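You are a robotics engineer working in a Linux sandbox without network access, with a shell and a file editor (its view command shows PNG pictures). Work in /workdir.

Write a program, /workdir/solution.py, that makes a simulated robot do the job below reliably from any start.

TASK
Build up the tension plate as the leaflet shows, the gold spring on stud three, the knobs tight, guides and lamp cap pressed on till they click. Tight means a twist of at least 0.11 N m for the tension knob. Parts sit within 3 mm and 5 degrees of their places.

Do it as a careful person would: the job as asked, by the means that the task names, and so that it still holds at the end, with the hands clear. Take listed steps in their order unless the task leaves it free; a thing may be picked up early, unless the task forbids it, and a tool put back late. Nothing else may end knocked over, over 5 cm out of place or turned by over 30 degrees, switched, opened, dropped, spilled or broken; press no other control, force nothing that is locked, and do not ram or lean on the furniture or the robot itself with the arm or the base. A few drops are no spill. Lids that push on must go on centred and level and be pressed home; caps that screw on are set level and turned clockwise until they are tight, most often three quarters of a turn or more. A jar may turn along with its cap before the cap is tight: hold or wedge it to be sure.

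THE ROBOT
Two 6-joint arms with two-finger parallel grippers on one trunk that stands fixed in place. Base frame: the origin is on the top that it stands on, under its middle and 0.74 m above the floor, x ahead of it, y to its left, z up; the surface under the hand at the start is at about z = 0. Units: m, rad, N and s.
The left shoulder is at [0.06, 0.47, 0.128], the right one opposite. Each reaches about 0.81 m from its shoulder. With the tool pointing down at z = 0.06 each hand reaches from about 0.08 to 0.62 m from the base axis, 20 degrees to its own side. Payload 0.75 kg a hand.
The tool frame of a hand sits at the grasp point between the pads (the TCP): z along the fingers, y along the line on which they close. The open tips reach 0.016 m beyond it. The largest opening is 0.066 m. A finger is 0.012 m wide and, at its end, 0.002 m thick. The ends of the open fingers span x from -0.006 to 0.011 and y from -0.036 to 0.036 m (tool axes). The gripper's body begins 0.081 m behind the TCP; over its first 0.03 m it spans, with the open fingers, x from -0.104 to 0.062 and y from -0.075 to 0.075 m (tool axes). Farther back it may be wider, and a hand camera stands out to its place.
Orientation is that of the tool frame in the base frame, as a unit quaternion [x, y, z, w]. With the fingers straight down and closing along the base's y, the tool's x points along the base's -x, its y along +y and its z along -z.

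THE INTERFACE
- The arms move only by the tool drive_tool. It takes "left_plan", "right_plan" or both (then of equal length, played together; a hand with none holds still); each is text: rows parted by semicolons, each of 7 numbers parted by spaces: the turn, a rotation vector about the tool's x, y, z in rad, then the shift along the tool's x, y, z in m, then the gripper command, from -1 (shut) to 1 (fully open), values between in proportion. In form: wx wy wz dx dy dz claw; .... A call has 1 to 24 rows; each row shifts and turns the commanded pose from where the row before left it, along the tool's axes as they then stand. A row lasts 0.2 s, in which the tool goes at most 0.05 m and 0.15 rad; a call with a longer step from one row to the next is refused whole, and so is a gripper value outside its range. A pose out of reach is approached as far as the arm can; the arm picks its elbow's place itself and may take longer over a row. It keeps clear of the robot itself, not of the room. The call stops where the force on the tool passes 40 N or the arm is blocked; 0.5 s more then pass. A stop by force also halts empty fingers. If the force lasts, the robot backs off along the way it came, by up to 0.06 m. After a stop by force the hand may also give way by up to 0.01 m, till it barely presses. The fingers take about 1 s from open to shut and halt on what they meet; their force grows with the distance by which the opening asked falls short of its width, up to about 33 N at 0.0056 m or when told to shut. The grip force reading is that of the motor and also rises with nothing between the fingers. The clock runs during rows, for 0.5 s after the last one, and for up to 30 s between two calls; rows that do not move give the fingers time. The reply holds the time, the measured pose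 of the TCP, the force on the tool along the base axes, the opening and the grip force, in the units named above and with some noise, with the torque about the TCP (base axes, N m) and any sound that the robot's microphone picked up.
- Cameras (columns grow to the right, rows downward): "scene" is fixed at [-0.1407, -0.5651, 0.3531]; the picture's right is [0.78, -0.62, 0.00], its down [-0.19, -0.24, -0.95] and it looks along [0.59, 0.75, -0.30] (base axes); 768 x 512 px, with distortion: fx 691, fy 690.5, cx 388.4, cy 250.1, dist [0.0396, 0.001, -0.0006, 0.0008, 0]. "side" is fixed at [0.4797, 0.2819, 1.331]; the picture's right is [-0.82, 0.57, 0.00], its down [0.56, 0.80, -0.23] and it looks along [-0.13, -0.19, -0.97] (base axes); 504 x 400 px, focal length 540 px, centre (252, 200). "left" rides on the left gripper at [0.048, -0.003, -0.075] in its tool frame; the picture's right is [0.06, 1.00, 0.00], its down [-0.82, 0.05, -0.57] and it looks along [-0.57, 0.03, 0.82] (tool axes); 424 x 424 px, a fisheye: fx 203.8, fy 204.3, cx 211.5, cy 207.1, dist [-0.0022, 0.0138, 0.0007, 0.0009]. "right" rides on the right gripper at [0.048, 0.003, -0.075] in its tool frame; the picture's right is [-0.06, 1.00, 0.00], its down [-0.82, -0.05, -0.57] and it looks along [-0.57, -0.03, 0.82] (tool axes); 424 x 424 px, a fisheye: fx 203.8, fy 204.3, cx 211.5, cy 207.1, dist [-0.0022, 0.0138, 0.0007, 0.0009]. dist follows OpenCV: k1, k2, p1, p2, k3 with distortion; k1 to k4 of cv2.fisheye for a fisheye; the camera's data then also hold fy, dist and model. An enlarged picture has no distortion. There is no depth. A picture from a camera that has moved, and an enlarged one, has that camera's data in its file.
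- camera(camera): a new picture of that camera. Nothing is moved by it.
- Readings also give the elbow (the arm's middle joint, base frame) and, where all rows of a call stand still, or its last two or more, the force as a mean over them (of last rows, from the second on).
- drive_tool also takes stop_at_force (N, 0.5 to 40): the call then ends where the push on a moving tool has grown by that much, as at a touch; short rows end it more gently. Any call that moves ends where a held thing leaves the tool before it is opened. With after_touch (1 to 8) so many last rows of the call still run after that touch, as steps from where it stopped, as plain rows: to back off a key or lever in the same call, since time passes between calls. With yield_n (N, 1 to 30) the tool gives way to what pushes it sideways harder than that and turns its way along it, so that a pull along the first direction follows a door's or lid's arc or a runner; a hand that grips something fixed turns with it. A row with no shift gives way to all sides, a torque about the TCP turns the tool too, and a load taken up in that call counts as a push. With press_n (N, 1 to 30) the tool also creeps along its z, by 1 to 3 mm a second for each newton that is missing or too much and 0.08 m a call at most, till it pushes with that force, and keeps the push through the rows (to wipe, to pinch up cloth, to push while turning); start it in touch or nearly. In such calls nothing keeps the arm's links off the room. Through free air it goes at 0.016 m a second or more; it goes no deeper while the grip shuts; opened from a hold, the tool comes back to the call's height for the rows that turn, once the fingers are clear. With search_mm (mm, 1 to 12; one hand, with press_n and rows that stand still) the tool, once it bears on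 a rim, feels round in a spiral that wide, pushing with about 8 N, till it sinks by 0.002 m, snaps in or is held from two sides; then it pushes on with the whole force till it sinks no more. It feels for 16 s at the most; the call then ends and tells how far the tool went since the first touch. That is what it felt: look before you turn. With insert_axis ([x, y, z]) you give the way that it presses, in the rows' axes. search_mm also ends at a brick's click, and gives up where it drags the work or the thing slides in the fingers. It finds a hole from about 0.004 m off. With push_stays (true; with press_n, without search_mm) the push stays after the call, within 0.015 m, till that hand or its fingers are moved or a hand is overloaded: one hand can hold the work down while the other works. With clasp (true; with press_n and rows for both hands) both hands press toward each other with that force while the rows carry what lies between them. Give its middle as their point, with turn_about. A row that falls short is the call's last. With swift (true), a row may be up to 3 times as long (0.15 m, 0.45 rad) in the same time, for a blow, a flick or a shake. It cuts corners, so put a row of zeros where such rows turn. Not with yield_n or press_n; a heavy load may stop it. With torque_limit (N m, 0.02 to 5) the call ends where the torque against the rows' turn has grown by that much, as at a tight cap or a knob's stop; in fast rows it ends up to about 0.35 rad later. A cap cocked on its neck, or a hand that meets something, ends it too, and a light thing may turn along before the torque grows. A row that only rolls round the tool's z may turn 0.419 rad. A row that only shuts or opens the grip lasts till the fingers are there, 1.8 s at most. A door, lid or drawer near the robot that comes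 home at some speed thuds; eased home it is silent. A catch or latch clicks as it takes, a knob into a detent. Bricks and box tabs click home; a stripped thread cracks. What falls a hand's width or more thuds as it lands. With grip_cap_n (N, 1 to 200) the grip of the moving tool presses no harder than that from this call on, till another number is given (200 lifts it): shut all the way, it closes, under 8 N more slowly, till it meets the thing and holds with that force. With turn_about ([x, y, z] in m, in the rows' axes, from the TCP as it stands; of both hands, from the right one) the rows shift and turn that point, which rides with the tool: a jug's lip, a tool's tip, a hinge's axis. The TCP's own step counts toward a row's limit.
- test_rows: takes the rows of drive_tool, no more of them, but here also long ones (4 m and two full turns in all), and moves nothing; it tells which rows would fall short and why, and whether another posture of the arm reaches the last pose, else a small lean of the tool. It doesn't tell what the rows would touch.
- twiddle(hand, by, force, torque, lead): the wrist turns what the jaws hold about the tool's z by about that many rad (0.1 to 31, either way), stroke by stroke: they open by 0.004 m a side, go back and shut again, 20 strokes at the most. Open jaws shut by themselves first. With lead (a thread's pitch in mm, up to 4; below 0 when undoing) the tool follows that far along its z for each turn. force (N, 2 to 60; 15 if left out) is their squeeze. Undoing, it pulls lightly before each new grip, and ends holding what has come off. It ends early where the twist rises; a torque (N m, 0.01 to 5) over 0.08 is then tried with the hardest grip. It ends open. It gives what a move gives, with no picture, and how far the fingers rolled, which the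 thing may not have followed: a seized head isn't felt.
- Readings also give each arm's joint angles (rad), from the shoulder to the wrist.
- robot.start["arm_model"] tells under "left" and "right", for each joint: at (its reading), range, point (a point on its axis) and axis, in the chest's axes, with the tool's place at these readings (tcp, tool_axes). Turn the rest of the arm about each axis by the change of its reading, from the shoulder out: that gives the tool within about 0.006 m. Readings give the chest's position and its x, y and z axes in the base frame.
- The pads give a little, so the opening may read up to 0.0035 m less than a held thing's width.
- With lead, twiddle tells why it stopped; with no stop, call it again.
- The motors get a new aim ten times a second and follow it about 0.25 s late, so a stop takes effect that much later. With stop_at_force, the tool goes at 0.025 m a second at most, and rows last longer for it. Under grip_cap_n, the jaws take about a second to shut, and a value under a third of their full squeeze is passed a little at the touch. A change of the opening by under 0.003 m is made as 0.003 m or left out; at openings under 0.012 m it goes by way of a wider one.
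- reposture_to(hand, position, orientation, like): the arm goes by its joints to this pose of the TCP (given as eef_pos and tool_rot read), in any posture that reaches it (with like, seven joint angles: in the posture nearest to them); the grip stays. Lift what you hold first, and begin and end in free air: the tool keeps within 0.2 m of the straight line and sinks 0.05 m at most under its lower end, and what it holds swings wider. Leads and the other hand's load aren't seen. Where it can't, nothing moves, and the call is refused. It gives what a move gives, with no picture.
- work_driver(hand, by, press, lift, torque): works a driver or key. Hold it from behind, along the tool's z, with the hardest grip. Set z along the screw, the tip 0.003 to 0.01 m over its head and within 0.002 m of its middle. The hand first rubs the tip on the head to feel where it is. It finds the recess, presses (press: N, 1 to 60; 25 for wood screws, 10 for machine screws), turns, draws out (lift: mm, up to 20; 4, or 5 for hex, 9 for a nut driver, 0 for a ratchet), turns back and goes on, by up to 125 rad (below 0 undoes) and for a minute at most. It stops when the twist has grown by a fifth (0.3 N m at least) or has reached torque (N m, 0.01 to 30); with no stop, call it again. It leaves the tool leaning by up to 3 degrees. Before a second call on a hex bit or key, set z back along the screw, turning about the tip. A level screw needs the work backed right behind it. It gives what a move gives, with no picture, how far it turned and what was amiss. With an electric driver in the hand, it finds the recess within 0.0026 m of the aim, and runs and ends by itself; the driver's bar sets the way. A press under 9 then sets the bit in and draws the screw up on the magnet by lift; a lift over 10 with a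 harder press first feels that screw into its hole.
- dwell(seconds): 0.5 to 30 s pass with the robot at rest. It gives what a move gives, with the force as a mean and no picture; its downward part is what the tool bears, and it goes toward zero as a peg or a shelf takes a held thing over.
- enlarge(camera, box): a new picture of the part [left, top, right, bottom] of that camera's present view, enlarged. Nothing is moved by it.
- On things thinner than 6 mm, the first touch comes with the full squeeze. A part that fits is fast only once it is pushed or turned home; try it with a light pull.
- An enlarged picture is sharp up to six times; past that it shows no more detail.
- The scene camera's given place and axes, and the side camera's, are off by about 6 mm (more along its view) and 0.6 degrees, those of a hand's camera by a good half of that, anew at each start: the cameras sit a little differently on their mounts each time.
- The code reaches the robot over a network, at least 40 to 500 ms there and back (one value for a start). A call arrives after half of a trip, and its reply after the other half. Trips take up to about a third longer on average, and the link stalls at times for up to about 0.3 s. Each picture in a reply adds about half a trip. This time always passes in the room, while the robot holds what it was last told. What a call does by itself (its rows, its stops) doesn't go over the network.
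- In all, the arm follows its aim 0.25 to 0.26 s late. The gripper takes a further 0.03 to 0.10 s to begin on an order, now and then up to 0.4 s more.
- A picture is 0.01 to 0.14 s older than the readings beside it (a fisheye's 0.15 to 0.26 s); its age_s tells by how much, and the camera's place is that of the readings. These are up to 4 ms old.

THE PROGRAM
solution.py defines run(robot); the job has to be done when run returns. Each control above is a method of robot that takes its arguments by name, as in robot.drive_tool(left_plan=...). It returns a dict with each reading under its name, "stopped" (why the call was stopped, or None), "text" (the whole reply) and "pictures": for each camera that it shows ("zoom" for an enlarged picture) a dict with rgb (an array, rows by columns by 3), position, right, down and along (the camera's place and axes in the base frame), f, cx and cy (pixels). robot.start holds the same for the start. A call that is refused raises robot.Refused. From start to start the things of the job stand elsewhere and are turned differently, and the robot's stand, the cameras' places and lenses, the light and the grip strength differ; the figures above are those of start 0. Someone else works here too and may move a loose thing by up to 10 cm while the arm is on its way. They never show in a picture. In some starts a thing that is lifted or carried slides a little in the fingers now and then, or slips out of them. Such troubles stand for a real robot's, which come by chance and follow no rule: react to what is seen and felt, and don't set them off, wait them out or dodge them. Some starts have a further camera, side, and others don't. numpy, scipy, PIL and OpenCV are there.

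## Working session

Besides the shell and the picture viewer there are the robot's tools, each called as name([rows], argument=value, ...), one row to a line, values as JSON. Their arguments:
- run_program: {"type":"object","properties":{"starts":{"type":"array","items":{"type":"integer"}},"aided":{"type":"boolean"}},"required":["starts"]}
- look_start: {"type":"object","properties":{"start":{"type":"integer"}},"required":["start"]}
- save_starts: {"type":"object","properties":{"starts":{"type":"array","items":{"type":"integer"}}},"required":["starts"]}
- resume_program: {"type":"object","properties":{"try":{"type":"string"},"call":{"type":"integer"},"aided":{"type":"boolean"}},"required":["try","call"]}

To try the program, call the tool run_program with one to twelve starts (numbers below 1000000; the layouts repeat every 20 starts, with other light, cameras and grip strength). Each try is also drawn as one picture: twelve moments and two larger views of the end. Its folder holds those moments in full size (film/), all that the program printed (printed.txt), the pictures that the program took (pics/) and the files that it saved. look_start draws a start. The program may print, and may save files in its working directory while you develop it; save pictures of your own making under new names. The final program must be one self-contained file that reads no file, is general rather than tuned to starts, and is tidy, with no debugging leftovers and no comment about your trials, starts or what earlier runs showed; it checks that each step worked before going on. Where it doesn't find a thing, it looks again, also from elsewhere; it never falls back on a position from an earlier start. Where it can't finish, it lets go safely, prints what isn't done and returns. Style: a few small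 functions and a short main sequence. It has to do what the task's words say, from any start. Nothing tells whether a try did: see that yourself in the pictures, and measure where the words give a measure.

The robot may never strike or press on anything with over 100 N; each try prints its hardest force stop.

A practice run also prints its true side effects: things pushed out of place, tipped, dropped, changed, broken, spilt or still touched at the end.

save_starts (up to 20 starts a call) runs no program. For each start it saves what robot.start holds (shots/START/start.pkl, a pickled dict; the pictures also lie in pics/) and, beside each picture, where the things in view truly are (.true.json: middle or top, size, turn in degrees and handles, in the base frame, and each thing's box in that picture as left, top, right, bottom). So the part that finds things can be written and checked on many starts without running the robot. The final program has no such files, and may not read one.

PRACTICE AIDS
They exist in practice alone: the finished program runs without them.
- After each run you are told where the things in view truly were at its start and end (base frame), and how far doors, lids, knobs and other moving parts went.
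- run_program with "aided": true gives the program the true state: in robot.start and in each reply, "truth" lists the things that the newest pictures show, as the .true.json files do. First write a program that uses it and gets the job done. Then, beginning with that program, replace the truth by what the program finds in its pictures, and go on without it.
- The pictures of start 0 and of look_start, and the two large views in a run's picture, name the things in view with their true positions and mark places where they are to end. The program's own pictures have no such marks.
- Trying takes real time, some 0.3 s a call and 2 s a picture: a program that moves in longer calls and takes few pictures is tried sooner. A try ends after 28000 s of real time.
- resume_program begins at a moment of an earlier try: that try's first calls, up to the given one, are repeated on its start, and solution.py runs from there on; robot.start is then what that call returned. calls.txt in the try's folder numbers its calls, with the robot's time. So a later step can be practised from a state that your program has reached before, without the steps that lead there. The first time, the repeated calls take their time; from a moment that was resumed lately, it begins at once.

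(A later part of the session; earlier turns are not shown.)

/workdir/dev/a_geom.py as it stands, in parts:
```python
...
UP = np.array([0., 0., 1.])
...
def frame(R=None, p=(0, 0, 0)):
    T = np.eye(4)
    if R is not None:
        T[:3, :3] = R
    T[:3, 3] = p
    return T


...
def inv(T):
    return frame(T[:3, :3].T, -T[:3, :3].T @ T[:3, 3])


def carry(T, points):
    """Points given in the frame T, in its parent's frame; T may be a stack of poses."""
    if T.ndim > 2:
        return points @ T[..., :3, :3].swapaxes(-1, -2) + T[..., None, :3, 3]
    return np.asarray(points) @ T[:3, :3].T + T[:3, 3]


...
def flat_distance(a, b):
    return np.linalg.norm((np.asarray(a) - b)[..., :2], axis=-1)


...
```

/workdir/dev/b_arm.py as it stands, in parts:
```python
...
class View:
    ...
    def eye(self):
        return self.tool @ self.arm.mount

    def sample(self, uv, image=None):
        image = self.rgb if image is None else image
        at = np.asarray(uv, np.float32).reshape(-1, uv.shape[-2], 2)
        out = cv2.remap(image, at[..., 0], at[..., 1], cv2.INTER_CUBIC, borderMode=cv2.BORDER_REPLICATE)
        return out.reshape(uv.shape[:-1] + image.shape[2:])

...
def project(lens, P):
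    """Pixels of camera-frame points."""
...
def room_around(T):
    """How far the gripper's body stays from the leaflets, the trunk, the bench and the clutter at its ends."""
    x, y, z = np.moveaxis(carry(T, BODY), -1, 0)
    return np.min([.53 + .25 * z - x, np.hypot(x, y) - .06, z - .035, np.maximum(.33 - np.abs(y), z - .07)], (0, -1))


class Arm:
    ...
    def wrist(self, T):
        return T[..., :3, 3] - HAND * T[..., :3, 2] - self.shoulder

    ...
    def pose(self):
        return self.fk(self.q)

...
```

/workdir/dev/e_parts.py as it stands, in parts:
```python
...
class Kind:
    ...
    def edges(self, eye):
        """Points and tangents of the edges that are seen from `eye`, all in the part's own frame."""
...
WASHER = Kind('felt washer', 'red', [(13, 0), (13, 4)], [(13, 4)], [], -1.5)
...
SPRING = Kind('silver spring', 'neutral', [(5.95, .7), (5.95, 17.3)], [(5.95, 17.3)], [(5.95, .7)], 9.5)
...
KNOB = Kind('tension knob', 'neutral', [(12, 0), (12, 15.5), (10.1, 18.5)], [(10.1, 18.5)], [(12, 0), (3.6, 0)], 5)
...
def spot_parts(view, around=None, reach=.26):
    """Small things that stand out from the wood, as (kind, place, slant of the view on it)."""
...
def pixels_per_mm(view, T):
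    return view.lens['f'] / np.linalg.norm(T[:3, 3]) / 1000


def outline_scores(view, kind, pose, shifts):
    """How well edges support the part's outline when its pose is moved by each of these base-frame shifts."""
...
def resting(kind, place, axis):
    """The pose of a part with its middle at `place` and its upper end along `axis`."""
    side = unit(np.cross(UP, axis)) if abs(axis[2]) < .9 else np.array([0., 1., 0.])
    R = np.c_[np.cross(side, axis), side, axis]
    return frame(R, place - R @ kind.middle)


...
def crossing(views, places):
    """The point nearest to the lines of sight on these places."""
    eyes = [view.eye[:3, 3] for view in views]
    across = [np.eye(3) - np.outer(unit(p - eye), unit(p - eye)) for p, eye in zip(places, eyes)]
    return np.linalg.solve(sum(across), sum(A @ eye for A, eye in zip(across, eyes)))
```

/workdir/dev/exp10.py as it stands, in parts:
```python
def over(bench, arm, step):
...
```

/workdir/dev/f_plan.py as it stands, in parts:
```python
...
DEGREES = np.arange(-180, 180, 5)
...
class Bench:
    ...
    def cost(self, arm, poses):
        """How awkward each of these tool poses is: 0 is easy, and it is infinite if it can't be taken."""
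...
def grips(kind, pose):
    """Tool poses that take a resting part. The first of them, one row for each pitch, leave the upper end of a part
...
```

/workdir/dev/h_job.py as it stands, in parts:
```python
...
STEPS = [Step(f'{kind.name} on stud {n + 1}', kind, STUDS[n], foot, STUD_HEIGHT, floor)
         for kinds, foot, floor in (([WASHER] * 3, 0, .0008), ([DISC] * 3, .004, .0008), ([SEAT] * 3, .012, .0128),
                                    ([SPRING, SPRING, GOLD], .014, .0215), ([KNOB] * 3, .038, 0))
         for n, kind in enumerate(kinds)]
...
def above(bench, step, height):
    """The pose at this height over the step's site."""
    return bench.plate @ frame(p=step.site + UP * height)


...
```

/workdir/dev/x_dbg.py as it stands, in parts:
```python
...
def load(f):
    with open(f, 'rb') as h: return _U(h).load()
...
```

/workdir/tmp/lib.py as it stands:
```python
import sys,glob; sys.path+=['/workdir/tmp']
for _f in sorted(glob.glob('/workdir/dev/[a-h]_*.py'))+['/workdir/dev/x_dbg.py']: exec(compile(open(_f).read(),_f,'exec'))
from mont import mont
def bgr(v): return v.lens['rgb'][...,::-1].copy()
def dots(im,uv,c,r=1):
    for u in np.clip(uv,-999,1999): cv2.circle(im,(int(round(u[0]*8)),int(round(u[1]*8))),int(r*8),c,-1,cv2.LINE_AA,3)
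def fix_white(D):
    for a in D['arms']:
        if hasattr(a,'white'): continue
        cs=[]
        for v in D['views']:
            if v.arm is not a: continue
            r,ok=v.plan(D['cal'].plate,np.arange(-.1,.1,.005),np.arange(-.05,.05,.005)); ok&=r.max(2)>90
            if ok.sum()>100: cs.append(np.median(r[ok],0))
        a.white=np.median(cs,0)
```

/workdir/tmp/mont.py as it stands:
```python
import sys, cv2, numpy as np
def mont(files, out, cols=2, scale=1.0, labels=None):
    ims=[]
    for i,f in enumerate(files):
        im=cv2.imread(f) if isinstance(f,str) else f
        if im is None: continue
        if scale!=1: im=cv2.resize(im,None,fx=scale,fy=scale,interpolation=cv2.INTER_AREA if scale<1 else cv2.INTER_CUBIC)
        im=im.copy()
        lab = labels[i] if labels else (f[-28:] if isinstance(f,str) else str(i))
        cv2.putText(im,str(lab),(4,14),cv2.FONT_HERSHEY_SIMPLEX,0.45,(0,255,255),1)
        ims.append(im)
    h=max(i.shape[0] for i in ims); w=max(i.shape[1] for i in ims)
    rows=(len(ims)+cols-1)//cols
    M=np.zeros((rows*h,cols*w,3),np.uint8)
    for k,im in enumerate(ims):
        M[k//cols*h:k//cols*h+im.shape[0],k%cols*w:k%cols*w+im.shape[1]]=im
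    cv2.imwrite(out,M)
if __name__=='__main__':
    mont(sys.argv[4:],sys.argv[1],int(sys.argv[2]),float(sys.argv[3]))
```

View /workdir/tmp/o.png

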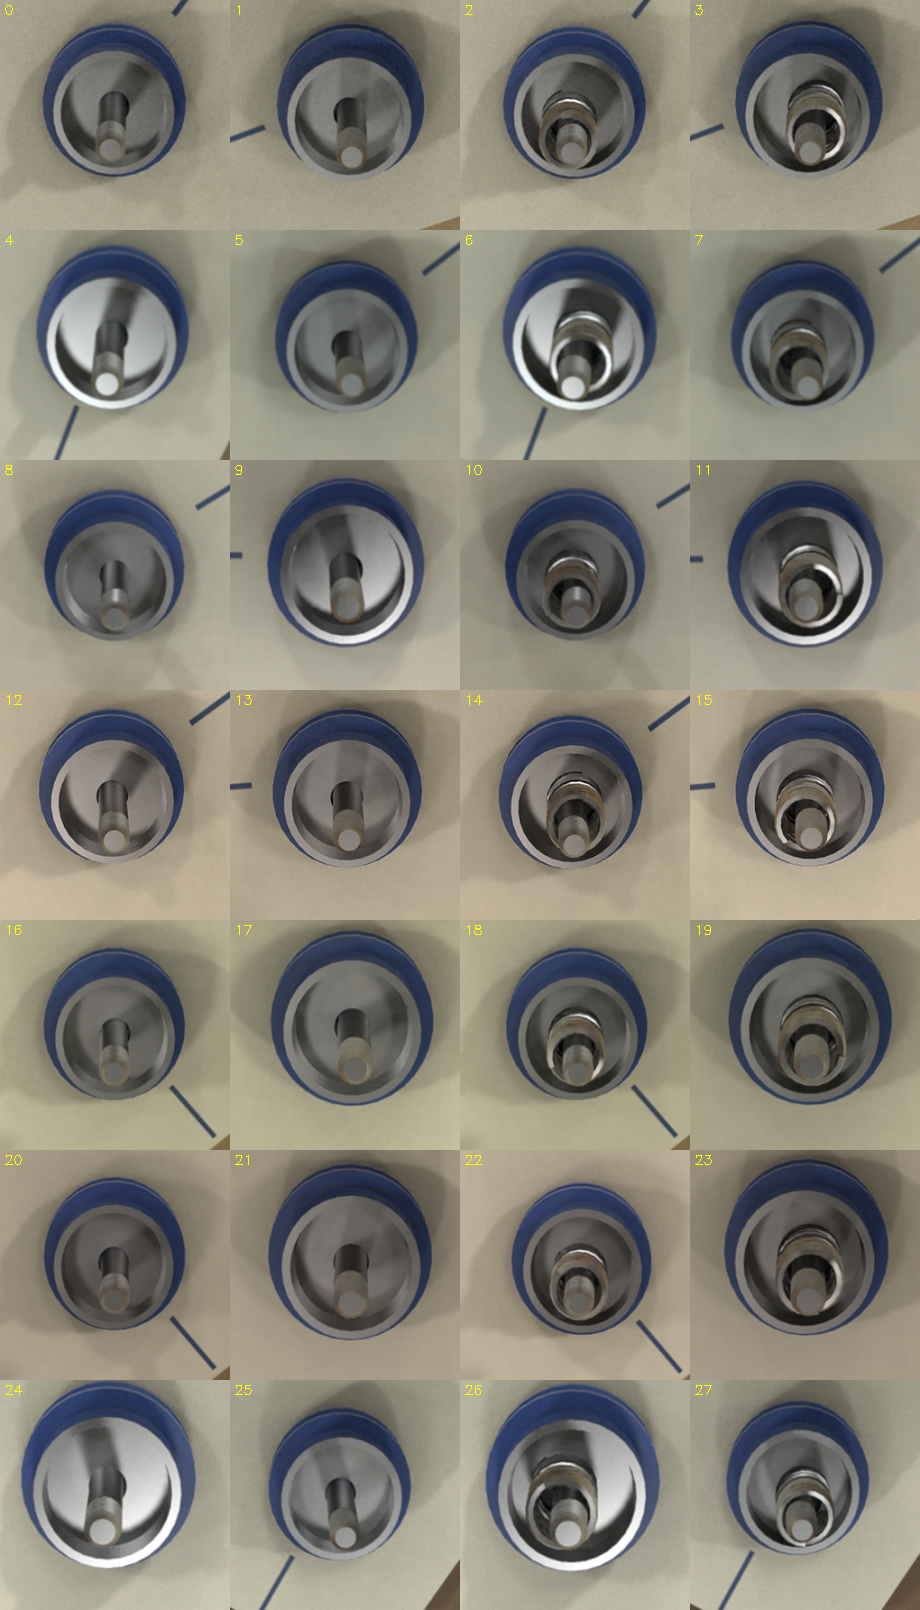

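```bash
cd /workdir && cat > tmp/sp2.py <<'EOF'
exec(open('tmp/lib.py').read())
def feats(view,pose):
    T=inv(view.eye)@pose; eye=inv(T)[:3,3]; phi=np.arctan2(eye[1],eye[0])
    scale=pixels_per_mm(view,T)
    L=np.log(view.rgb+10); g=L.mean(-1)
    hp=np.abs(cv2.GaussianBlur(g,(0,0),.15*scale)-cv2.GaussianBlur(g,(0,0),.45*scale))
    warm=cv2.GaussianBlur(L[...,0]-L[...,2],(0,0),.3*scale)
    a,h=np.meshgrid(phi+np.linspace(-1.0,1.0,15),np.linspace(.002,.016,30))
    P=np.dstack([.0058*np.cos(a),.0058*np.sin(a),h])
    uv=project(view.lens,carry(T,P))
    H=view.sample(uv,hp); W=view.sample(uv,warm)
    b=np.linspace(0,6.28,40); ring=project(view.lens,carry(T,np.c_[.012*np.cos(b),.012*np.sin(b),0*b+.006]))
    w0=np.median(view.sample(ring,warm))
    return np.array([H.mean()*100,np.median(H)*100,(W-w0).mean()*100,np.percentile(W-w0,75)*100,H[:15].mean()*100])
for s in (0,3,8,9,11,15,16):
    S=load(f'runs/029_start{s}/seen.pkl')
    L=[d for n,t,d in S if t=='inspect' and d[1] is SPRING][:3]
    for i,d in enumerate(L):
        print(s,'absent ' if i==0 else 'present',*[feats(v,d[2]).round(1) for v in d[0]])
EOF
python3 tmp/sp2.py
```

```text
0 absent  [ 4.4  1.8 -1.   0.8  2.2] [3.4 1.3 0.2 1.1 1.4]
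0 present [7.8 4.3 3.3 2.2 4.2] [ 7.8  5.9  5.9 11.4  7.7]
0 present [8.6 5.6 4.2 3.5 5. ] [ 8.1  6.6  6.2 11.4  8.1]
3 absent  [ 4.   1.8 -0.9  0.2  2.5] [2.1 0.6 0.  1.5 0.5]
3 present [ 8.   5.2  8.  13.9  9.9] [ 6.6  4.8  8.9 12.   5.7]
3 present [ 7.6  4.8  8.4 14.1  9.4] [ 6.3  4.4  9.5 14.5  5.4]
8 absent  [2.1 0.6 0.9 1.4 0.5] [2.3 1.1 0.3 0.9 1.3]
8 present [ 7.7  4.5  7.2 13.7  8.9] [10.8  7.8  3.4  7.4 11. ]
9 absent  [ 4.4  2.  -1.1  0.2  2.6] [2.3 0.7 1.3 1.8 0.7]
9 present [10.4  5.7 11.8 17.  17.1] [11.2  8.6  6.2  9.6 10.5]
9 present [ 9.5  5.  14.1 19.5 15.9] [10.9  8.8  6.   9.   9.3]
11 absent  [ 2.4  0.7 -1.1 -0.1  0.8] [ 2.4  0.5 -0.4  0.6  0.4]
11 present [ 8.5  4.2 11.1 17.9 13.5] [11.4  9.3  8.  12.5 12.4]
15 absent  [ 2.6  0.6 -1.4  0.3  0.7] [1.8 0.7 0.8 1.1 0.7]
15 present [11.   8.   4.2  8.6 10.4] [10.5  7.9 10.2 17.8 14.1]
16 absent  [3.3 1.5 0.  0.2 1.8] [ 3.9  1.3 -0.8  1.   1.6]
16 present [ 8.7  5.8  8.9 19.  10.9] [10.1  8.3  3.1  2.9  9. ]
16 present [ 8.7  5.4  8.5 18.3 10. ] [9.9 8.3 2.8 2.5 8.5]
```

```bash
cd /workdir && grep -n -A62 'STEP tension knob' runs/029_start3/dbg.txt | cut -c1-200 | head -70; ls runs/029_start3; cat runs/029_start3/printed.txt | tail
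```

```text
112:[371 808] STEP tension knob on stud 1
113-[375 817]    plate [ 0.8  -0.43 -0.02  0.54  0.24  1.5 ] [0.81 0.65 0.99 0.84] 1.0
114-[378 820]    plate [-0.92  0.5   0.08  0.08  1.58 -1.51] [0.8  0.59 0.49 0.92] 0.74
115-[378 820]   inspect tension knob left [-1.51  0.94 -8.53  0.08 -0.31 -0.  ] 0.12
116-[378 820] ABSENT None
117-[384 838] not seen tension knob [ 307.45 -171.18   20.  ] [None, None]
118-[389 849] not seen tension knob [ 414.64 -164.36   20.  ] [None, None]
119-[394 861] measured tension knob spot [ 417.39 -230.11   20.  ] foot [ 412.88 -231.99   19.25] axis [-0. -0.  1.] [0.39 0.25]
120-[394 861]  route 1.4 right 0 right 0 least 0.2
121-[398 877]   grasp right lean 0 stretch 0.437 moved [-0.55 -1.08  0.02] 0.64
122-[404 885]    at [-0.48  0.55 -0.79] False
123-[407 890]    load tension knob [ 3.39  0.01 20.3 ] change [ 0.02  0.01 -0.26 -0.2   0.39 -0.  ] 0.71 0.022
124-[407 890]   insert right cost 3.6 stretch 0.557 lean 1
125-[411 904]    plate [ 0.75  0.29 -1.07 -0.68 -1.62  2.89] [0.64 0.41 0.53 0.81] 1.0
126-[412 904]    load tension knob [ 3.42  0.01 20.32] change [-0.03 -0.   -0.02  0.11  0.01  0.  ] 0.64 0.022
127-[417 913]    felt [ 3.78  1.14 -1.03] []
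128-[424 923]    gate [-0.88  0.07  0.78] tilt [-1.54  0.78]
129-[426 926]    down [-0.52  0.52 -1.12] of 3.2 [1.8, 1.9, 2.4] None
130-[427 935]    search [-0.03 -0.2  -4.03] ['the right tool went since the first touch: [0.0008, -0.0015, -0.0029]', 'stopped in row 8 (right hand): it sank and bears again, or is held from two sides
131-[427 935]    down [-0.03 -0.2  -4.03] of 3.2 [-0.4, -0.4, 0.3] STOP
132-[435 956]    plate [ 0.02 -0.7   0.8   0.52  0.26 -3.6 ] [0.8  0.62 0.99 0.86] 1.0
133-[438 959]    plate [-0.47  0.56  0.14 -0.53  1.88 -2.21] [0.85 0.59 0.47 0.89] 0.72
134-[438 959]   inspect tension knob left [ 0.82 -0.03 -0.37  0.52  0.41 -0.  ] 0.55
135-[438 959]   tighten left lean 0.0 stretch 0.532
136-[441 969]    plate [ 0.87 -0.39  0.19 -0.42  0.65  2.11] [0.42 0.   0.85 0.76] 0.84
137-[449 981]     centred [ 1.47 -1.58 31.69] [ 0.47  0.45 -0.5 ]
138-[451 989]    stroke 0 rise -1.2 q6 -2.61 [-1.17  1.26  0.47  0.04 -0.02  0.05] 0.0224 False
139-[455 1003]    stroke 1 rise -2.1 q6 -2.62 [-0.32 -0.28 -0.14  0.04  0.01  0.02] 0.0232 False
140-[465 1021]     centred [-0.59  2.02 -1.59] [0.26 0.26 0.53]
141-[467 1028]    stroke 2 rise -2.9 q6 -2.62 [ 0.98 -2.21 -0.1  -0.02 -0.04  0.03] 0.0224 False
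142-[471 1042]    stroke 3 rise -3.8 q6 -2.62 [-0.14  0.02 -0.09  0.04 -0.09  0.  ] 0.0232 False
143-[475 1057]    stroke 4 rise -4.7 q6 -2.62 [ 0.32 -0.91  0.16 -0.06 -0.04  0.03] 0.0224 False
144-[485 1075]     centred [1.34 1.69 3.61] [-0.44  0.25  0.01]
145-[487 1083]    stroke 5 rise -5.5 q6 -2.62 [ 1.4  -1.41  0.26  0.04 -0.14  0.06] 0.0232 False
146-[491 1097]    stroke 6 rise -6.4 q6 -2.62 [-0.54  0.38  0.03  0.18 -0.04  0.01] 0.0224 False
147-[500 1114]     centred [-2.86  0.25  1.65] [0.51 0.42 0.28]
148-[502 1118]    stroke 7 rise -6.5 q6 1.82 [-0.4   2.    3.1   0.06  0.01 -0.09] 0.0228 stopped in row 4 (left hand): the torque grew by the amount asked; the
149-[511 1132]     centred [-4.62 -1.41 -0.3 ] [ 0.12  0.42 -0.68]
150-[522 1147]    twist 0.03 [ 0.    0.14 -0.02  0.09  0.13  0.14  0.14  0.15  0.23  0.27]
151-[528 1161]    plate [ 2.68 -1.26 -0.24  0.61  0.2  -5.61] [0.78 0.62 0.97 0.84] 1.0
152-[531 1164]    plate [-0.58  0.23  0.28 -0.15  1.83 -1.76] [0.91 0.57 0.43 0.84] 0.73
153-[531 1164]   inspect tension knob left [ 0.91  0.01 -6.53  0.29  0.24 -0.  ] 0.48
154-[531 1164] DONE tension knob on stud 1 real 1400 cpu 38
155-[531 1164] STEP thread guide in hole 1
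156-[535 1173]    plate [ 0.57 -1.07  0.35  0.63  0.89  2.17] [0.58 0.   0.53 0.86] 0.59
157-[538 1176]    plate [-0.75  0.79 -0.46  0.33  1.12 -1.47] [0.88 0.51 0.55 0.95] 0.59
158-[538 1176]   inspect thread guide left [2.14 1.84 8.16 0.11 0.07 0.  ] 0.05
159-[538 1176] ABSENT None
160-[544 1194] measured thread guide spot [412.08 -13.13  20.  ] foot [425.65  -1.12  11.96] axis [-0.79 -0.61  0.04] [0.2  0.66]
161-[544 1194]  route 5.5 right 75 left 0 least 3.9
162-[547 1203]   grasp right lean 15 stretch 0.55 moved [-0.87  0.63 -0.39] 0.71
163-[552 1210]    at [-0.49  0.39  0.13] False
164-[555 1215]    load thread guide [ 1.83  0.06 14.47] change [-0.56  0.06 -0.14 -0.12  0.36 -0.  ] 0.81 0.0044
165-[558 1223]    load thread guide [ 1.9   0.03 14.68] change [-0.22 -0.03  0.01 -0.08  0.09  0.  ] 0.87 0.0044
166-[563 1233]    offered [ 0.74 -1.26  1.47  0.42 -1.55 -0.  ] 0.64
167-[565 1238]   grasp left lean 20 stretch 0.491 moved [-0.86  0.3   0.01] 0.54
168-[570 1245]    at [-0.24  0.23  0.11] False
169-[576 1260]    load thread guide [ 2.74  0.39 29.67] change [ 0.6   0.39  0.19  0.    0.13 -0.  ] 0.5 0.0112
170-[576 1260]   insert left cost 0.7 stretch 0.476 lean 1
171-[580 1275]    plate [ 0.21  0.5  -0.35 -0.5  -0.78  1.63] [0.85 0.46 0.61 0.97] 1.0
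172-[582 1277]    plate [-0.13 -0.24 -0.21 -0.26  0.13 -0.21] [0.72 0.   0.14 0.92] 0.86
173-[583 1277]    load thread guide [ 2.78  0.49 29.79] change [-0.04  0.1  -0.12  0.06  0.58  0.  ] 0.44 0.0112
174-[588 1285]    felt [-5.39  2.16 -1.11] []
calls.txt
dbg.txt
film
film.png
log.pkl
pics
printed.txt
seen.pkl
solution.py
state138.pkl
state185.pkl
state232.pkl
state371.pkl
state531.pkl
state627.pkl
state699.pkl
state83.pkl
silver spring on stud 1: the silver spring does not sit home
silver spring on stud 1: the silver spring does not sit home
silver spring on stud 1: the silver spring does not sit home
silver spring on stud 1: the silver spring does not sit home
silver spring on stud 1: the silver spring does not sit home
```

View /workdir/runs/029_start3/film.png

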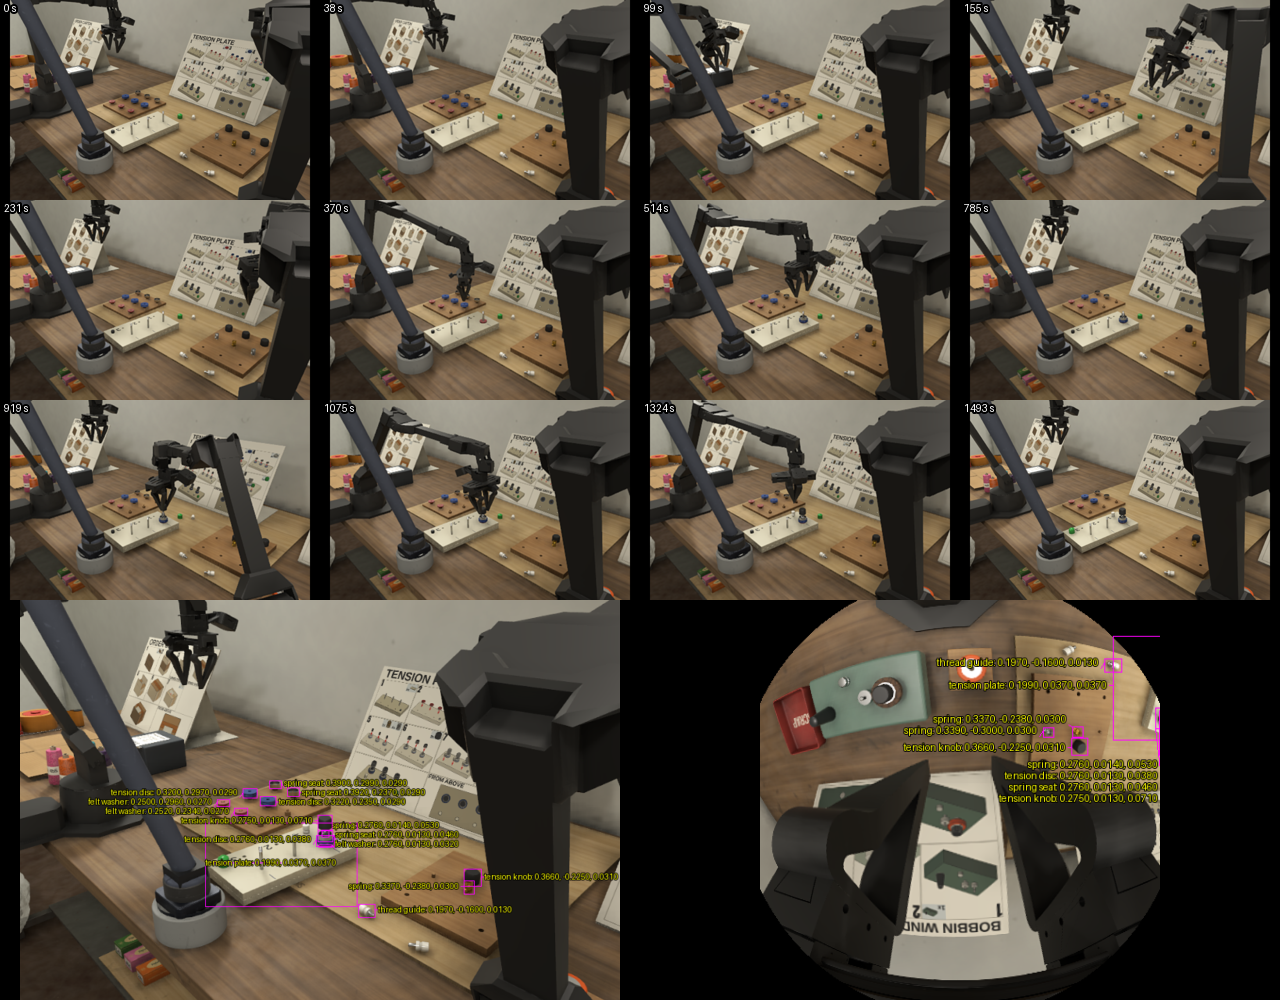

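```bash
cd /workdir && grep -E 'route|relay|grasp' runs/029_start7/dbg.txt | head -5; cat > tmp/d7.py <<'EOF'
exec(open('tmp/lib.py').read())
b=load('runs/029_start7/state106.pkl'); step=STEPS[0]; kind=WASHER
goal=above(b,step,0); over=above(b,step,step.gate+.016)
print(goal[:3,3])
for arm in b.arms:
  for row in range(30,45):
    P=grips(kind,goal)[row]; O=frame(p=over[:3,3]-goal[:3,3])@P
    c=b.cost(arm,P); k=c.argmin(); co=b.cost(arm,O)
    print(arm.side,DEGREES[row],round(c[k],1),round(np.linalg.norm(arm.wrist(P[k])),3),round(co[k],1),round(np.linalg.norm(arm.wrist(O[k])),3),round((c+co).min(),1), round(room_around(P[k]),3))
EOF
python3 tmp/d7.py
```

```text
[119 310]  route 6.2 left 5 left 5 least 4.5
[121 313]   grasp left lean 5 stretch 0.296 moved [ 0.05  0.02 -0.18] 0.8
[158 398]  route 6.3 left 5 left 5 least 4.5
[160 402]   grasp left lean 5 stretch 0.48 moved [-0.13  0.02 -0.19] 0.84
[198 487]  route 6.3 left 5 left 5 least 4.5
[0.48 0.06 0.03]
left -30 7.5 0.511 5.2 0.525 12.8 0.017
left -25 6.1 0.526 4.4 0.54 10.5 0.015
left -20 4.6 0.541 5.0 0.555 9.6 0.013
left -15 5.6 0.556 5.7 0.571 11.4 0.011
left -10 7.1 0.572 6.4 0.587 13.6 0.008
left -5 8.7 0.588 inf 0.602 inf 0.006
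left 0 inf 0.603 inf 0.617 inf -0.024
left 5 5.4 0.585 inf 0.599 inf 0.034
left 10 4.7 0.565 5.8 0.58 10.4 0.039
left 15 4.8 0.551 5.2 0.565 10.0 0.012
left 20 4.5 0.535 4.5 0.55 8.9 0.014
left 25 6.1 0.521 4.4 0.534 10.5 0.016
left 30 7.7 0.506 5.2 0.52 12.9 0.017
left 35 9.8 0.492 6.1 0.505 16.0 0.015
left 40 13.0 0.48 7.6 0.491 20.7 0.003
right -30 11.7 0.581 inf 0.593 22.1 0.019
right -25 inf 0.629 inf 0.641 inf 0.036
right -20 inf 0.639 inf 0.651 inf 0.024
right -15 inf 0.65 inf 0.662 inf 0.011
right -10 inf 0.66 inf 0.673 inf -0.001
right -5 inf 0.671 inf 0.684 inf -0.013
right 0 inf 0.682 inf 0.694 inf -0.024
right 5 inf 0.694 inf 0.705 inf -0.035
right 10 inf 0.705 inf 0.716 inf -0.044
right 15 inf 0.716 inf 0.727 inf -0.054
right 20 inf 0.727 inf 0.737 inf -0.067
right 25 inf 0.737 inf 0.747 inf -0.08
right 30 11.1 0.576 10.0 0.587 21.2 0.02
right 35 10.8 0.56 9.3 0.571 20.1 0.014
right 40 13.7 0.546 8.8 0.556 22.5 0.002
```

```bash
cd /workdir && grep -l 'left the tool' runs/*/*.txt; grep -h 'left the tool' runs/*/*.txt | cut -c1-260 | head; grep -n -i 'slip\|slid' runs/*/calls.txt | head -5; sed -n 1,12p runs/029_start3/calls.txt | cut -c1-200
```

```text
runs/027_start19/printed.txt
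<run_path>.Trouble: the left arm was stopped in row 9 (left hand): the held thing left the tool; the commanded pose is now the measured one
1 2.5 s drive_tool
2 5.5 s drive_tool
3 7.8 s drive_tool
4 8.0 s camera
5 10.8 s drive_tool
6 11.0 s camera
7 14.6 s drive_tool
8 14.8 s camera
9 18.9 s drive_tool
10 19.0 s camera
11 19.3 s enlarge
12 22.0 s drive_tool
```

```bash
cd /workdir && cat > tmp/sl.py <<'EOF'
import pickle,glob,sys
for f in sorted(glob.glob(sys.argv[1]+'/log.pkl')):
    try: L=pickle.load(open(f,'rb'))
    except Exception as e: print(f,'x'); continue
    for n,name,kw,r in L:
        s=str(r.get('stopped')); h=str(r.get('heard'))
        if 'left the tool' in s or (h!='None' and 'snap' not in h): 
            side='left' if 'left_plan' in kw else 'right'
            print(f[5:-8],n,r['t'],side,r[side+'_eef_pos'],r[side+'_opening'],s[:50],h)
EOF
python3 tmp/sl.py 'runs/0*'; tail -12 runs/027_start19/dbg.txt | cut -c1-200
```

```text
Traceback (most recent call last):
  File "/workdir/tmp/sl.py", line 5, in <module>
    for n,name,kw,r in L:
        ^^^^^^^^^^^
ValueError: not enough values to unpack (expected 4, got 2)
tail: cannot open 'runs/027_start19/dbg.txt' for reading: No such file or directory
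```

```bash
cd /workdir && sed -i 's/    for n,name,kw,r in L:/    if len(L[0])!=4: continue\n    for n,name,kw,r in L:/' tmp/sl.py; python3 tmp/sl.py 'runs/0*'; tail -22 runs/027_start19/printed.txt | cut -c1-200
```

```text
027_start19 153 395.9 left [0.3113, 0.2041, 0.0827] 0.0 stopped in row 9 (left hand): the held thing left  None
[148 385]     bear 6 [ 0.09  0.03 -5.43] tilt [-0.42 -0.01] [-4.1, 4.2, 16.6] []
[149 387]     bear 10 [ 0.14  0.15 -5.73] tilt [-0.58 -0.04] [-1.9, 4.8, 18.8] []
[150 389]     bear 10 [ 0.14  0.05 -5.83] tilt [-0.58 -0.04] [-2.7, 3.4, 19.9] []
[151 391]     bear 14 [ 0.3  -0.01 -6.29] tilt [-0.61  0.12] [-1.5, 2.3, 21.0] []
[152 393]     unload [ 0.25 -0.18 -6.51] tilt [-0.52  0.05] [-3.0, 4.1, 10.7] []
Traceback (most recent call last):
  File "solution.py", line 1380, in run
    arm.withdraw(UP * .04); print('real', time.time() - t0)
    ~~~~~~~~~~~~^^^^^^^^^^
  File "solution.py", line 379, in withdraw
    self.move(*(frame(p=by * t) @ self.pose for t in (.04, .08, .14, .22, .35, .6, 1)))
    ~~~~~~~~~^^^^^^^^^^^^^^^^^^^^^^^^^^^^^^^^^^^^^^^^^^^^^^^^^^^^^^^^^^^^^^^^^^^^^^^^^^
  File "solution.py", line 319, in move
    self.must(self.follow(self.path(*poses)))
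    ~~~~~~~~~^^^^^^^^^^^^^^^^^^^^^^^^^^^^^^^^
  File "solution.py", line 333, in must
    raise Trouble(f'the {self.side} arm was {stopped}')
<run_path>.Trouble: the left arm was stopped in row 9 (left hand): the held thing left the tool; the commanded pose is now the measured one
```

```bash
cd /workdir && grep -hE 'measured' runs/029*/dbg.txt | grep -v washer | sort -k4,5 | cut -c1-170; grep -hE 'not seen' runs/029*/dbg.txt; grep -h 'parts' runs/029*/dbg.txt | sed 's/.*{//'
```

```text
[124 297]    search [  0.28  -0.16 -39.63] ['the left tool went since the first touch: [0.0002, 0.0005, -0.0302]', 'stopped in row 8 (left hand): it sank and bears again,
[216 485]    search [  0.83   0.8  -27.94] ['the left tool went since the first touch: [0.0015, 0.0027, -0.0275]', 'stopped in row 8 (left hand): it sank and bears again,
[120 307]    search [ -0.51   1.11 -38.26] ['the left tool went since the first touch: [-0.0013, 0.0037, -0.0378]', 'stopped in row 8 (left hand): it sank and bears again
[274 589]    search [ -0.54  -3.63 -29.08] ['the right tool went since the first touch: [-0.0007, -0.0051, -0.0246]', 'stopped in row 8 (right hand): it sank and bears ag
[481 1078]    search [ 0.97  0.27 -4.32] ['the right tool went since the first touch: [-0.001, -0.0019, -0.0043]', 'stopped in row 8 (right hand): it sank and bears again
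[427 935]    search [-0.03 -0.2  -4.03] ['the right tool went since the first touch: [0.0008, -0.0015, -0.0029]', 'stopped in row 8 (right hand): it sank and bears again,
[222 486]    search [-0.2   0.04 -9.44] ['the left tool went since the first touch: [-0.0001, 0.0004, -0.0084]', 'stopped in row 8 (left hand): it sank and bears again, o
[121 312]    search [-1.04  0.93 -9.43] ['the left tool went since the first touch: [-0.0025, 0.0033, -0.0095]', 'stopped in row 8 (left hand): it sank and bears again, o
[526 1172] measured lamp cap spot [155.69 150.57  20.  ] foot [154.22 152.59  19.28] axis [ 0.    0.01 -1.  ] [0.37 0.64]
[544 1201] measured lamp cap spot [209.03 307.48  20.  ] foot [208.52 308.44   5.51] axis [0. 0. 1.] [0.75 0.32]
[565 1170] measured lamp cap spot [503.6  -99.06  20.  ] foot [507.37 -98.66   8.08] axis [-0.01 -0.    1.  ] [0.74 0.31]
[569 1133] measured lamp cap spot [151.47 -70.57  20.  ] foot [150.75 -68.97  18.75] axis [-0.01  0.01 -1.  ] [0.44 0.63]
[601 1212] measured lamp cap spot [197.8   52.86  20.  ] foot [198.    53.93   6.59] axis [-0.  0.  1.] [0.72 0.41]
[639 1376] measured lamp cap spot [378.84  26.24  20.  ] foot [379.29  25.35   6.2 ] axis [-0.01  0.01  1.  ] [0.69 0.2 ]
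[236 473] measured silver spring spot [363.1  -69.06  20.  ] foot [362.26 -66.42  14.94] axis [-0.   -0.02  1.  ] [0.45 0.29]
[239 474] measured silver spring spot [349.66 -55.79  20.  ] foot [348.65 -55.52  16.88] axis [-0.   -0.03  1.  ] [0.45 0.31]
[243 485] measured silver spring spot [347.46  13.38  20.  ] foot [347.2   16.21  19.75] axis [-0.01  0.    1.  ] [0.43 0.34]
[243 535] measured silver spring spot [355.71  24.15  20.  ] foot [356.35  25.79  16.56] axis [-0.01 -0.    1.  ] [0.44 0.26]
[244 517] measured silver spring spot [351.65 -72.54  20.  ] foot [350.26 -70.99  16.  ] axis [0. 0. 1.] [0.4  0.38]
[244 555] measured silver spring spot [ 356.84 -159.28   20.  ] foot [ 356.09 -152.71   16.15] axis [ 0.01 -0.02  1.  ] [0.42 0.16]
[250 545] measured silver spring spot [ 340.39 -168.61   20.  ] foot [ 341.87 -170.2    14.9 ] axis [ 0.   -0.03  1.  ] [0.37 0.18]
[189 396] measured spring seat spot [435.16 279.84  20.  ] foot [429.75 278.64  25.67] axis [ 0.01 -0.    1.  ] [0.83 0.74]
[192 403] measured spring seat spot [418.21 291.52  20.  ] foot [412.83 289.01  25.1 ] axis [ 0. -0.  1.] [0.83 0.75]
[194 441] measured spring seat spot [426.23 370.04  20.  ] foot [421.78 373.76  24.38] axis [0. 0. 1.] [0.83 0.69]
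[194 462] measured spring seat spot [425.17 188.5   20.  ] foot [419.69 192.26  26.92] axis [0. 0. 1.] [0.84 0.75]
[196 414] measured spring seat spot [408.09 359.17  20.  ] foot [401.66 365.44  28.79] axis [-0.01 -0.    1.  ] [0.79 0.74]
[196 438] measured spring seat spot [417.54 275.17  20.  ] foot [413.03 274.54  26.6 ] axis [-0. -0.  1.] [0.81 0.74]
[197 439] measured spring seat spot [399.39 170.95  20.  ] foot [396.28 175.29  27.03] axis [0. 0. 1.] [0.76 0.7 ]
[142 322] measured tension disc spot [361.16 279.34  20.  ] foot [360.14 279.08  26.1 ] axis [-0.02  0.02  1.  ] [0.65 0.11]
[145 334] measured tension disc spot [344.96 290.27  20.  ] foot [343.94 288.73  25.17] axis [ 0.01 -0.    1.  ] [0.75 0.21]
[146 354] measured tension disc spot [353.73 371.04  20.  ] foot [352.28 373.87  24.19] axis [-0.03  0.01  1.  ] [0.69 0.14]
[147 350] measured tension disc spot [344.04 274.17  20.  ] foot [343.23 273.72  25.84] axis [ 0. -0.  1.] [0.74 0.33]
[148 371] measured tension disc spot [351.42 188.25  20.  ] foot [350.89 191.46  26.2 ] axis [-0. -0.  1.] [0.75 0.26]
[149 342] measured tension disc spot [333.86 358.52  20.  ] foot [334.29 363.18  26.88] axis [-0.   -0.01  1.  ] [0.7  0.24]
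[150 361] measured tension disc spot [329.59 174.67  20.  ] foot [326.74 173.25  25.17] axis [-0.01 -0.    1.  ] [0.69 0.11]
[287 567] measured tension knob spot [436.6  -68.56  20.  ] foot [430.59 -65.5   21.53] axis [-0. -0.  1.] [0.47 0.4 ]
[294 645] measured tension knob spot [ 427.81 -148.52   20.  ] foot [ 424.41 -155.3    21.23] axis [0. 0. 1.] [0.59 0.37]
[298 645] measured tension knob spot [429.11  25.13  20.  ] foot [423.12  29.12  19.15] axis [0. 0. 1.] [0.55 0.33]
[310 612] measured tension knob spot [141.13 -29.41   9.26] foot [140.81 -29.11  -0.5 ] axis [-0.  0.  1.] [0.5  0.38]
[347 694] measured tension knob spot [421.66 -56.29  20.  ] foot [417.79 -56.87  19.1 ] axis [ 0.01 -0.    1.  ] [0.51 0.44]
[383 785] measured tension knob spot [421.46  15.38  20.  ] foot [414.55  21.36  23.01] axis [-0.01  0.    1.  ] [0.54 0.42]
[394 861] measured tension knob spot [ 417.39 -230.11   20.  ] foot [ 412.88 -231.99   19.25] axis [-0. -0.  1.] [0.39 0.25]
[415 916] measured thread guide spot [492.31 182.92  20.  ] foot [495.42 166.73  10.62] axis [0.18 0.98 0.02] [0.18 0.66]
[426 955] measured thread guide spot [235.93  94.43  20.  ] foot [247.08 102.12  13.44] axis [-0.76 -0.65  0.  ] [0.15 0.59]
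[434 887] measured thread guide spot [429.96 128.24  20.  ] foot [418.97 117.19  13.21] axis [0.87 0.49 0.01] [0.12 0.72]
[444 998] measured thread guide spot [138.99 -41.38   7.12] foot [143.86 -52.57   6.98] axis [-0.53  0.85  0.  ] [0.24 0.75]
[461 955] measured thread guide spot [246.26   6.71  13.43] foot [253.15  -5.13  13.28] axis [-0.5   0.87  0.01] [0.23 0.66]
[474 954] measured thread guide spot [ 328.01 -260.46   20.  ] foot [ 312.81 -256.35    6.49] axis [ 0.97 -0.24 -0.01] [0.21 0.77]
[507 1050] measured thread guide spot [ 206.21 -116.82   20.  ] foot [ 193.67 -112.16   13.34] axis [ 0.88 -0.47  0.01] [0.16 0.7 ]
[544 1194] measured thread guide spot [412.08 -13.13  20.  ] foot [425.65  -1.12  11.96] axis [-0.79 -0.61  0.04] [0.2  0.66]
[293 633] not seen tension knob [303.08  33.43  20.  ] [None, None]
[377 768] not seen tension knob [272.23 -44.05  20.  ] [None, None]
[244 529] not seen silver spring [301.27 184.08  20.  ] [None, None]
[384 838] not seen tension knob [ 307.45 -171.18   20.  ] [None, None]
[389 849] not seen tension knob [ 414.64 -164.36   20.  ] [None, None]
[342 683] not seen tension knob [303.9  -34.39  20.  ] [None, None]
'thread guide': 3, 'tension disc': 3, 'silver spring': 2, 'felt washer': 3, 'lamp cap': 1, 'gold spring': 1, 'spring seat': 4, 'tension knob': 5}
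'tension disc': 3, 'silver spring': 2, 'thread guide': 3, 'lamp cap': 1, 'felt washer': 3, 'spring seat': 3, 'tension knob': 5, 'gold spring': 1}
'silver spring': 2, 'tension disc': 3, 'thread guide': 3, 'felt washer': 3, 'gold spring': 1, 'spring seat': 3, 'tension knob': 3, 'lamp cap': 1}
'lamp cap': 1, 'tension disc': 3, 'gold spring': 1, 'silver spring': 2, 'thread guide': 3, 'felt washer': 3, 'spring seat': 3, 'tension knob': 4}
'thread guide': 3, 'felt washer': 3, 'silver spring': 3, 'spring seat': 3, 'tension knob': 4, 'lamp cap': 1, 'tension disc': 3, 'gold spring': 1}
'silver spring': 2, 'lamp cap': 1, 'tension disc': 3, 'gold spring': 1, 'felt washer': 3, 'spring seat': 4, 'tension knob': 3, 'thread guide': 3}
'tension disc': 3, 'silver spring': 2, 'thread guide': 3, 'felt washer': 3, 'spring seat': 3, 'tension knob': 4, 'lamp cap': 1, 'gold spring': 1}
'thread guide': 3, 'silver spring': 3, 'tension disc': 3, 'lamp cap': 1, 'gold spring': 1, 'felt washer': 3, 'spring seat': 4, 'tension knob': 4}
```

```bash
cd /workdir && cat > tmp/sp3.py <<'EOF'
exec(open('tmp/lib.py').read())
ims=[]
for s in (0,3,9,16):
    S=load(f'runs/029_start{s}/seen.pkl')
    for tag in ('measure','grasp','load'):
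      L=[d for n,t,d in S if t==tag and d[1] is SPRING][:1]
      for d in L:
        for v in (d[0] if tag=='measure' else [d[0]]):
            im=bgr(v); T=inv(v.eye)@d[3]; pts,_=SPRING.edges(inv(T)[:3,3]); uv=project(v.lens,carry(T,pts))
            c=uv.mean(0); k=3; A=np.array([[k,0,150-k*c[0]],[0,k,150-k*c[1]]]) if tag!='load' else None
            k=18/pixels_per_mm(v,T)*.6; A=np.array([[k,0,150-k*c[0]],[0,k,150-k*c[1]]])
            im=cv2.warpAffine(im,A,(300,300),flags=cv2.INTER_CUBIC); dots(im,uv*k+A[:,2],(0,255,0),.8); ims.append(im)
mont(ims,'tmp/o.png',4)
EOF
python3 tmp/sp3.py
```

```text
(no output)
```

View /workdir/tmp/o.png

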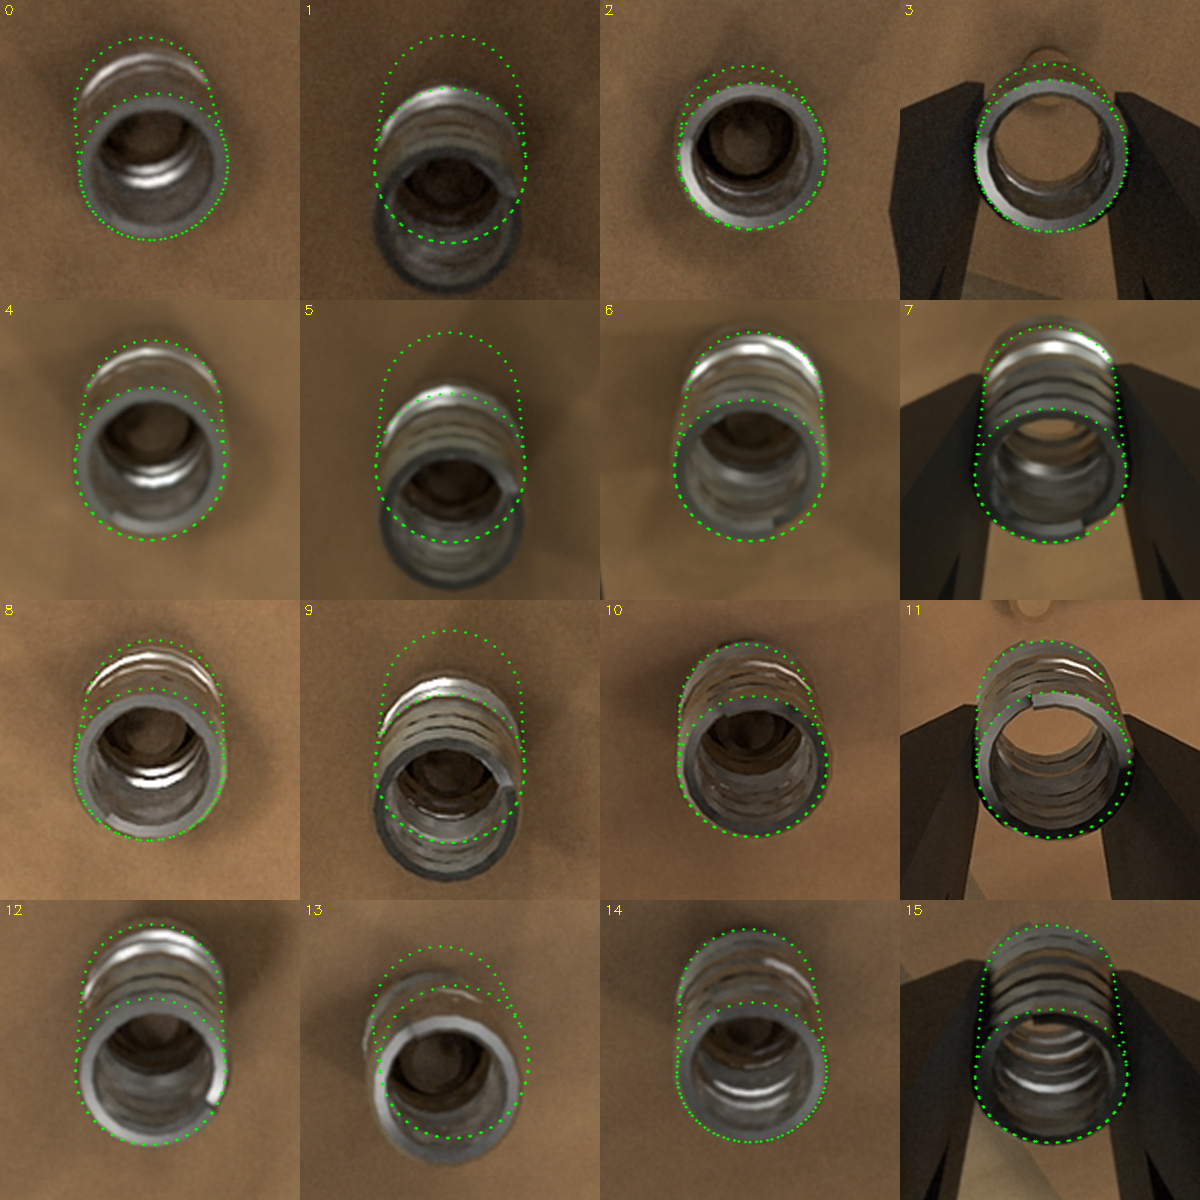

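```bash
cd /workdir && cat > tmp/sp4.py <<'EOF'
exec(open('tmp/lib.py').read())
for s in (0,3,8,9,11,15,16):
    S=load(f'runs/029_start{s}/seen.pkl')
    for d in [d for n,t,d in S if t=='measure' and d[1] in (SPRING,KNOB)]:
        views,kind=d[:2]; place=carry(d[3],kind.middle)
        seen = [min(spot_parts(view, place, .06), key=lambda part: flat_distance(part[1], place), default=None) for view in views]
        middle=crossing(views,[p[1] for p in seen]); pose=resting(kind,middle,UP)
        out=[]
        for z in np.arange(-4,19,2)*.001:
            g=np.array([[x,y,z] for x in np.arange(-5,6)*.001 for y in np.arange(-5,6)*.001])
            sc=sum(outline_scores(v,kind,pose,g) for v in views); out.append(sc.max())
        print(s,kind.name[:8],'crossing foot',round(pose[2,3]*1e3,1),'fit',round(d[3][2,3]*1e3,1),np.array(out))
EOF
python3 tmp/sp4.py
```

```text
0 silver s crossing foot 25.0 fit 16.0 [1.18 1.18 1.03 0.92 0.85 0.83 0.75 0.75 0.72 0.68 0.63 0.64]
3 silver s crossing foot 23.2 fit 14.9 [1.09 1.1  0.98 0.91 0.88 0.79 0.7  0.64 0.6  0.59 0.56 0.54]
3 tension  crossing foot 25.0 fit 19.3 [1.1  0.96 0.75 0.69 0.63 0.59 0.58 0.52 0.49 0.45 0.41 0.4 ]
8 silver s crossing foot 25.1 fit 16.2 [1.19 1.17 1.06 0.88 0.8  0.86 0.72 0.69 0.67 0.59 0.56 0.56]
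8 tension  crossing foot 26.8 fit 21.2 [1.14 0.98 0.79 0.67 0.63 0.64 0.58 0.51 0.49 0.45 0.43 0.42]
9 silver s crossing foot 24.6 fit 16.9 [1.16 1.17 1.02 0.87 0.87 0.78 0.74 0.69 0.66 0.64 0.6  0.57]
9 tension  crossing foot 24.4 fit 19.1 [1.08 1.18 0.94 0.78 0.7  0.65 0.65 0.61 0.58 0.59 0.56 0.53]
11 silver s crossing foot 22.6 fit 16.6 [1.19 1.36 1.09 0.94 0.9  0.76 0.75 0.66 0.6  0.58 0.54 0.52]
11 tension  crossing foot 23.5 fit 19.2 [1.13 1.04 0.91 0.74 0.65 0.59 0.55 0.53 0.51 0.51 0.47 0.42]
15 silver s crossing foot 25.9 fit 14.9 [1.17 1.08 0.98 0.89 0.8  0.8  0.7  0.75 0.65 0.64 0.6  0.56]
15 tension  crossing foot 27.2 fit 21.5 [1.13 1.04 0.88 0.74 0.69 0.65 0.63 0.61 0.57 0.57 0.52 0.49]
15 tension  crossing foot 4.5 fit -0.5 [1.01 1.02 0.89 0.73 0.66 0.6  0.57 0.55 0.52 0.49 0.48 0.45]
16 silver s crossing foot 25.9 fit 19.7 [1.18 1.33 1.09 0.96 0.92 0.78 0.75 0.66 0.65 0.59 0.55 0.56]
16 tension  crossing foot 27.6 fit 23.0 [1.17 1.07 0.91 0.74 0.65 0.61 0.57 0.53 0.51 0.48 0.45 0.42]
```

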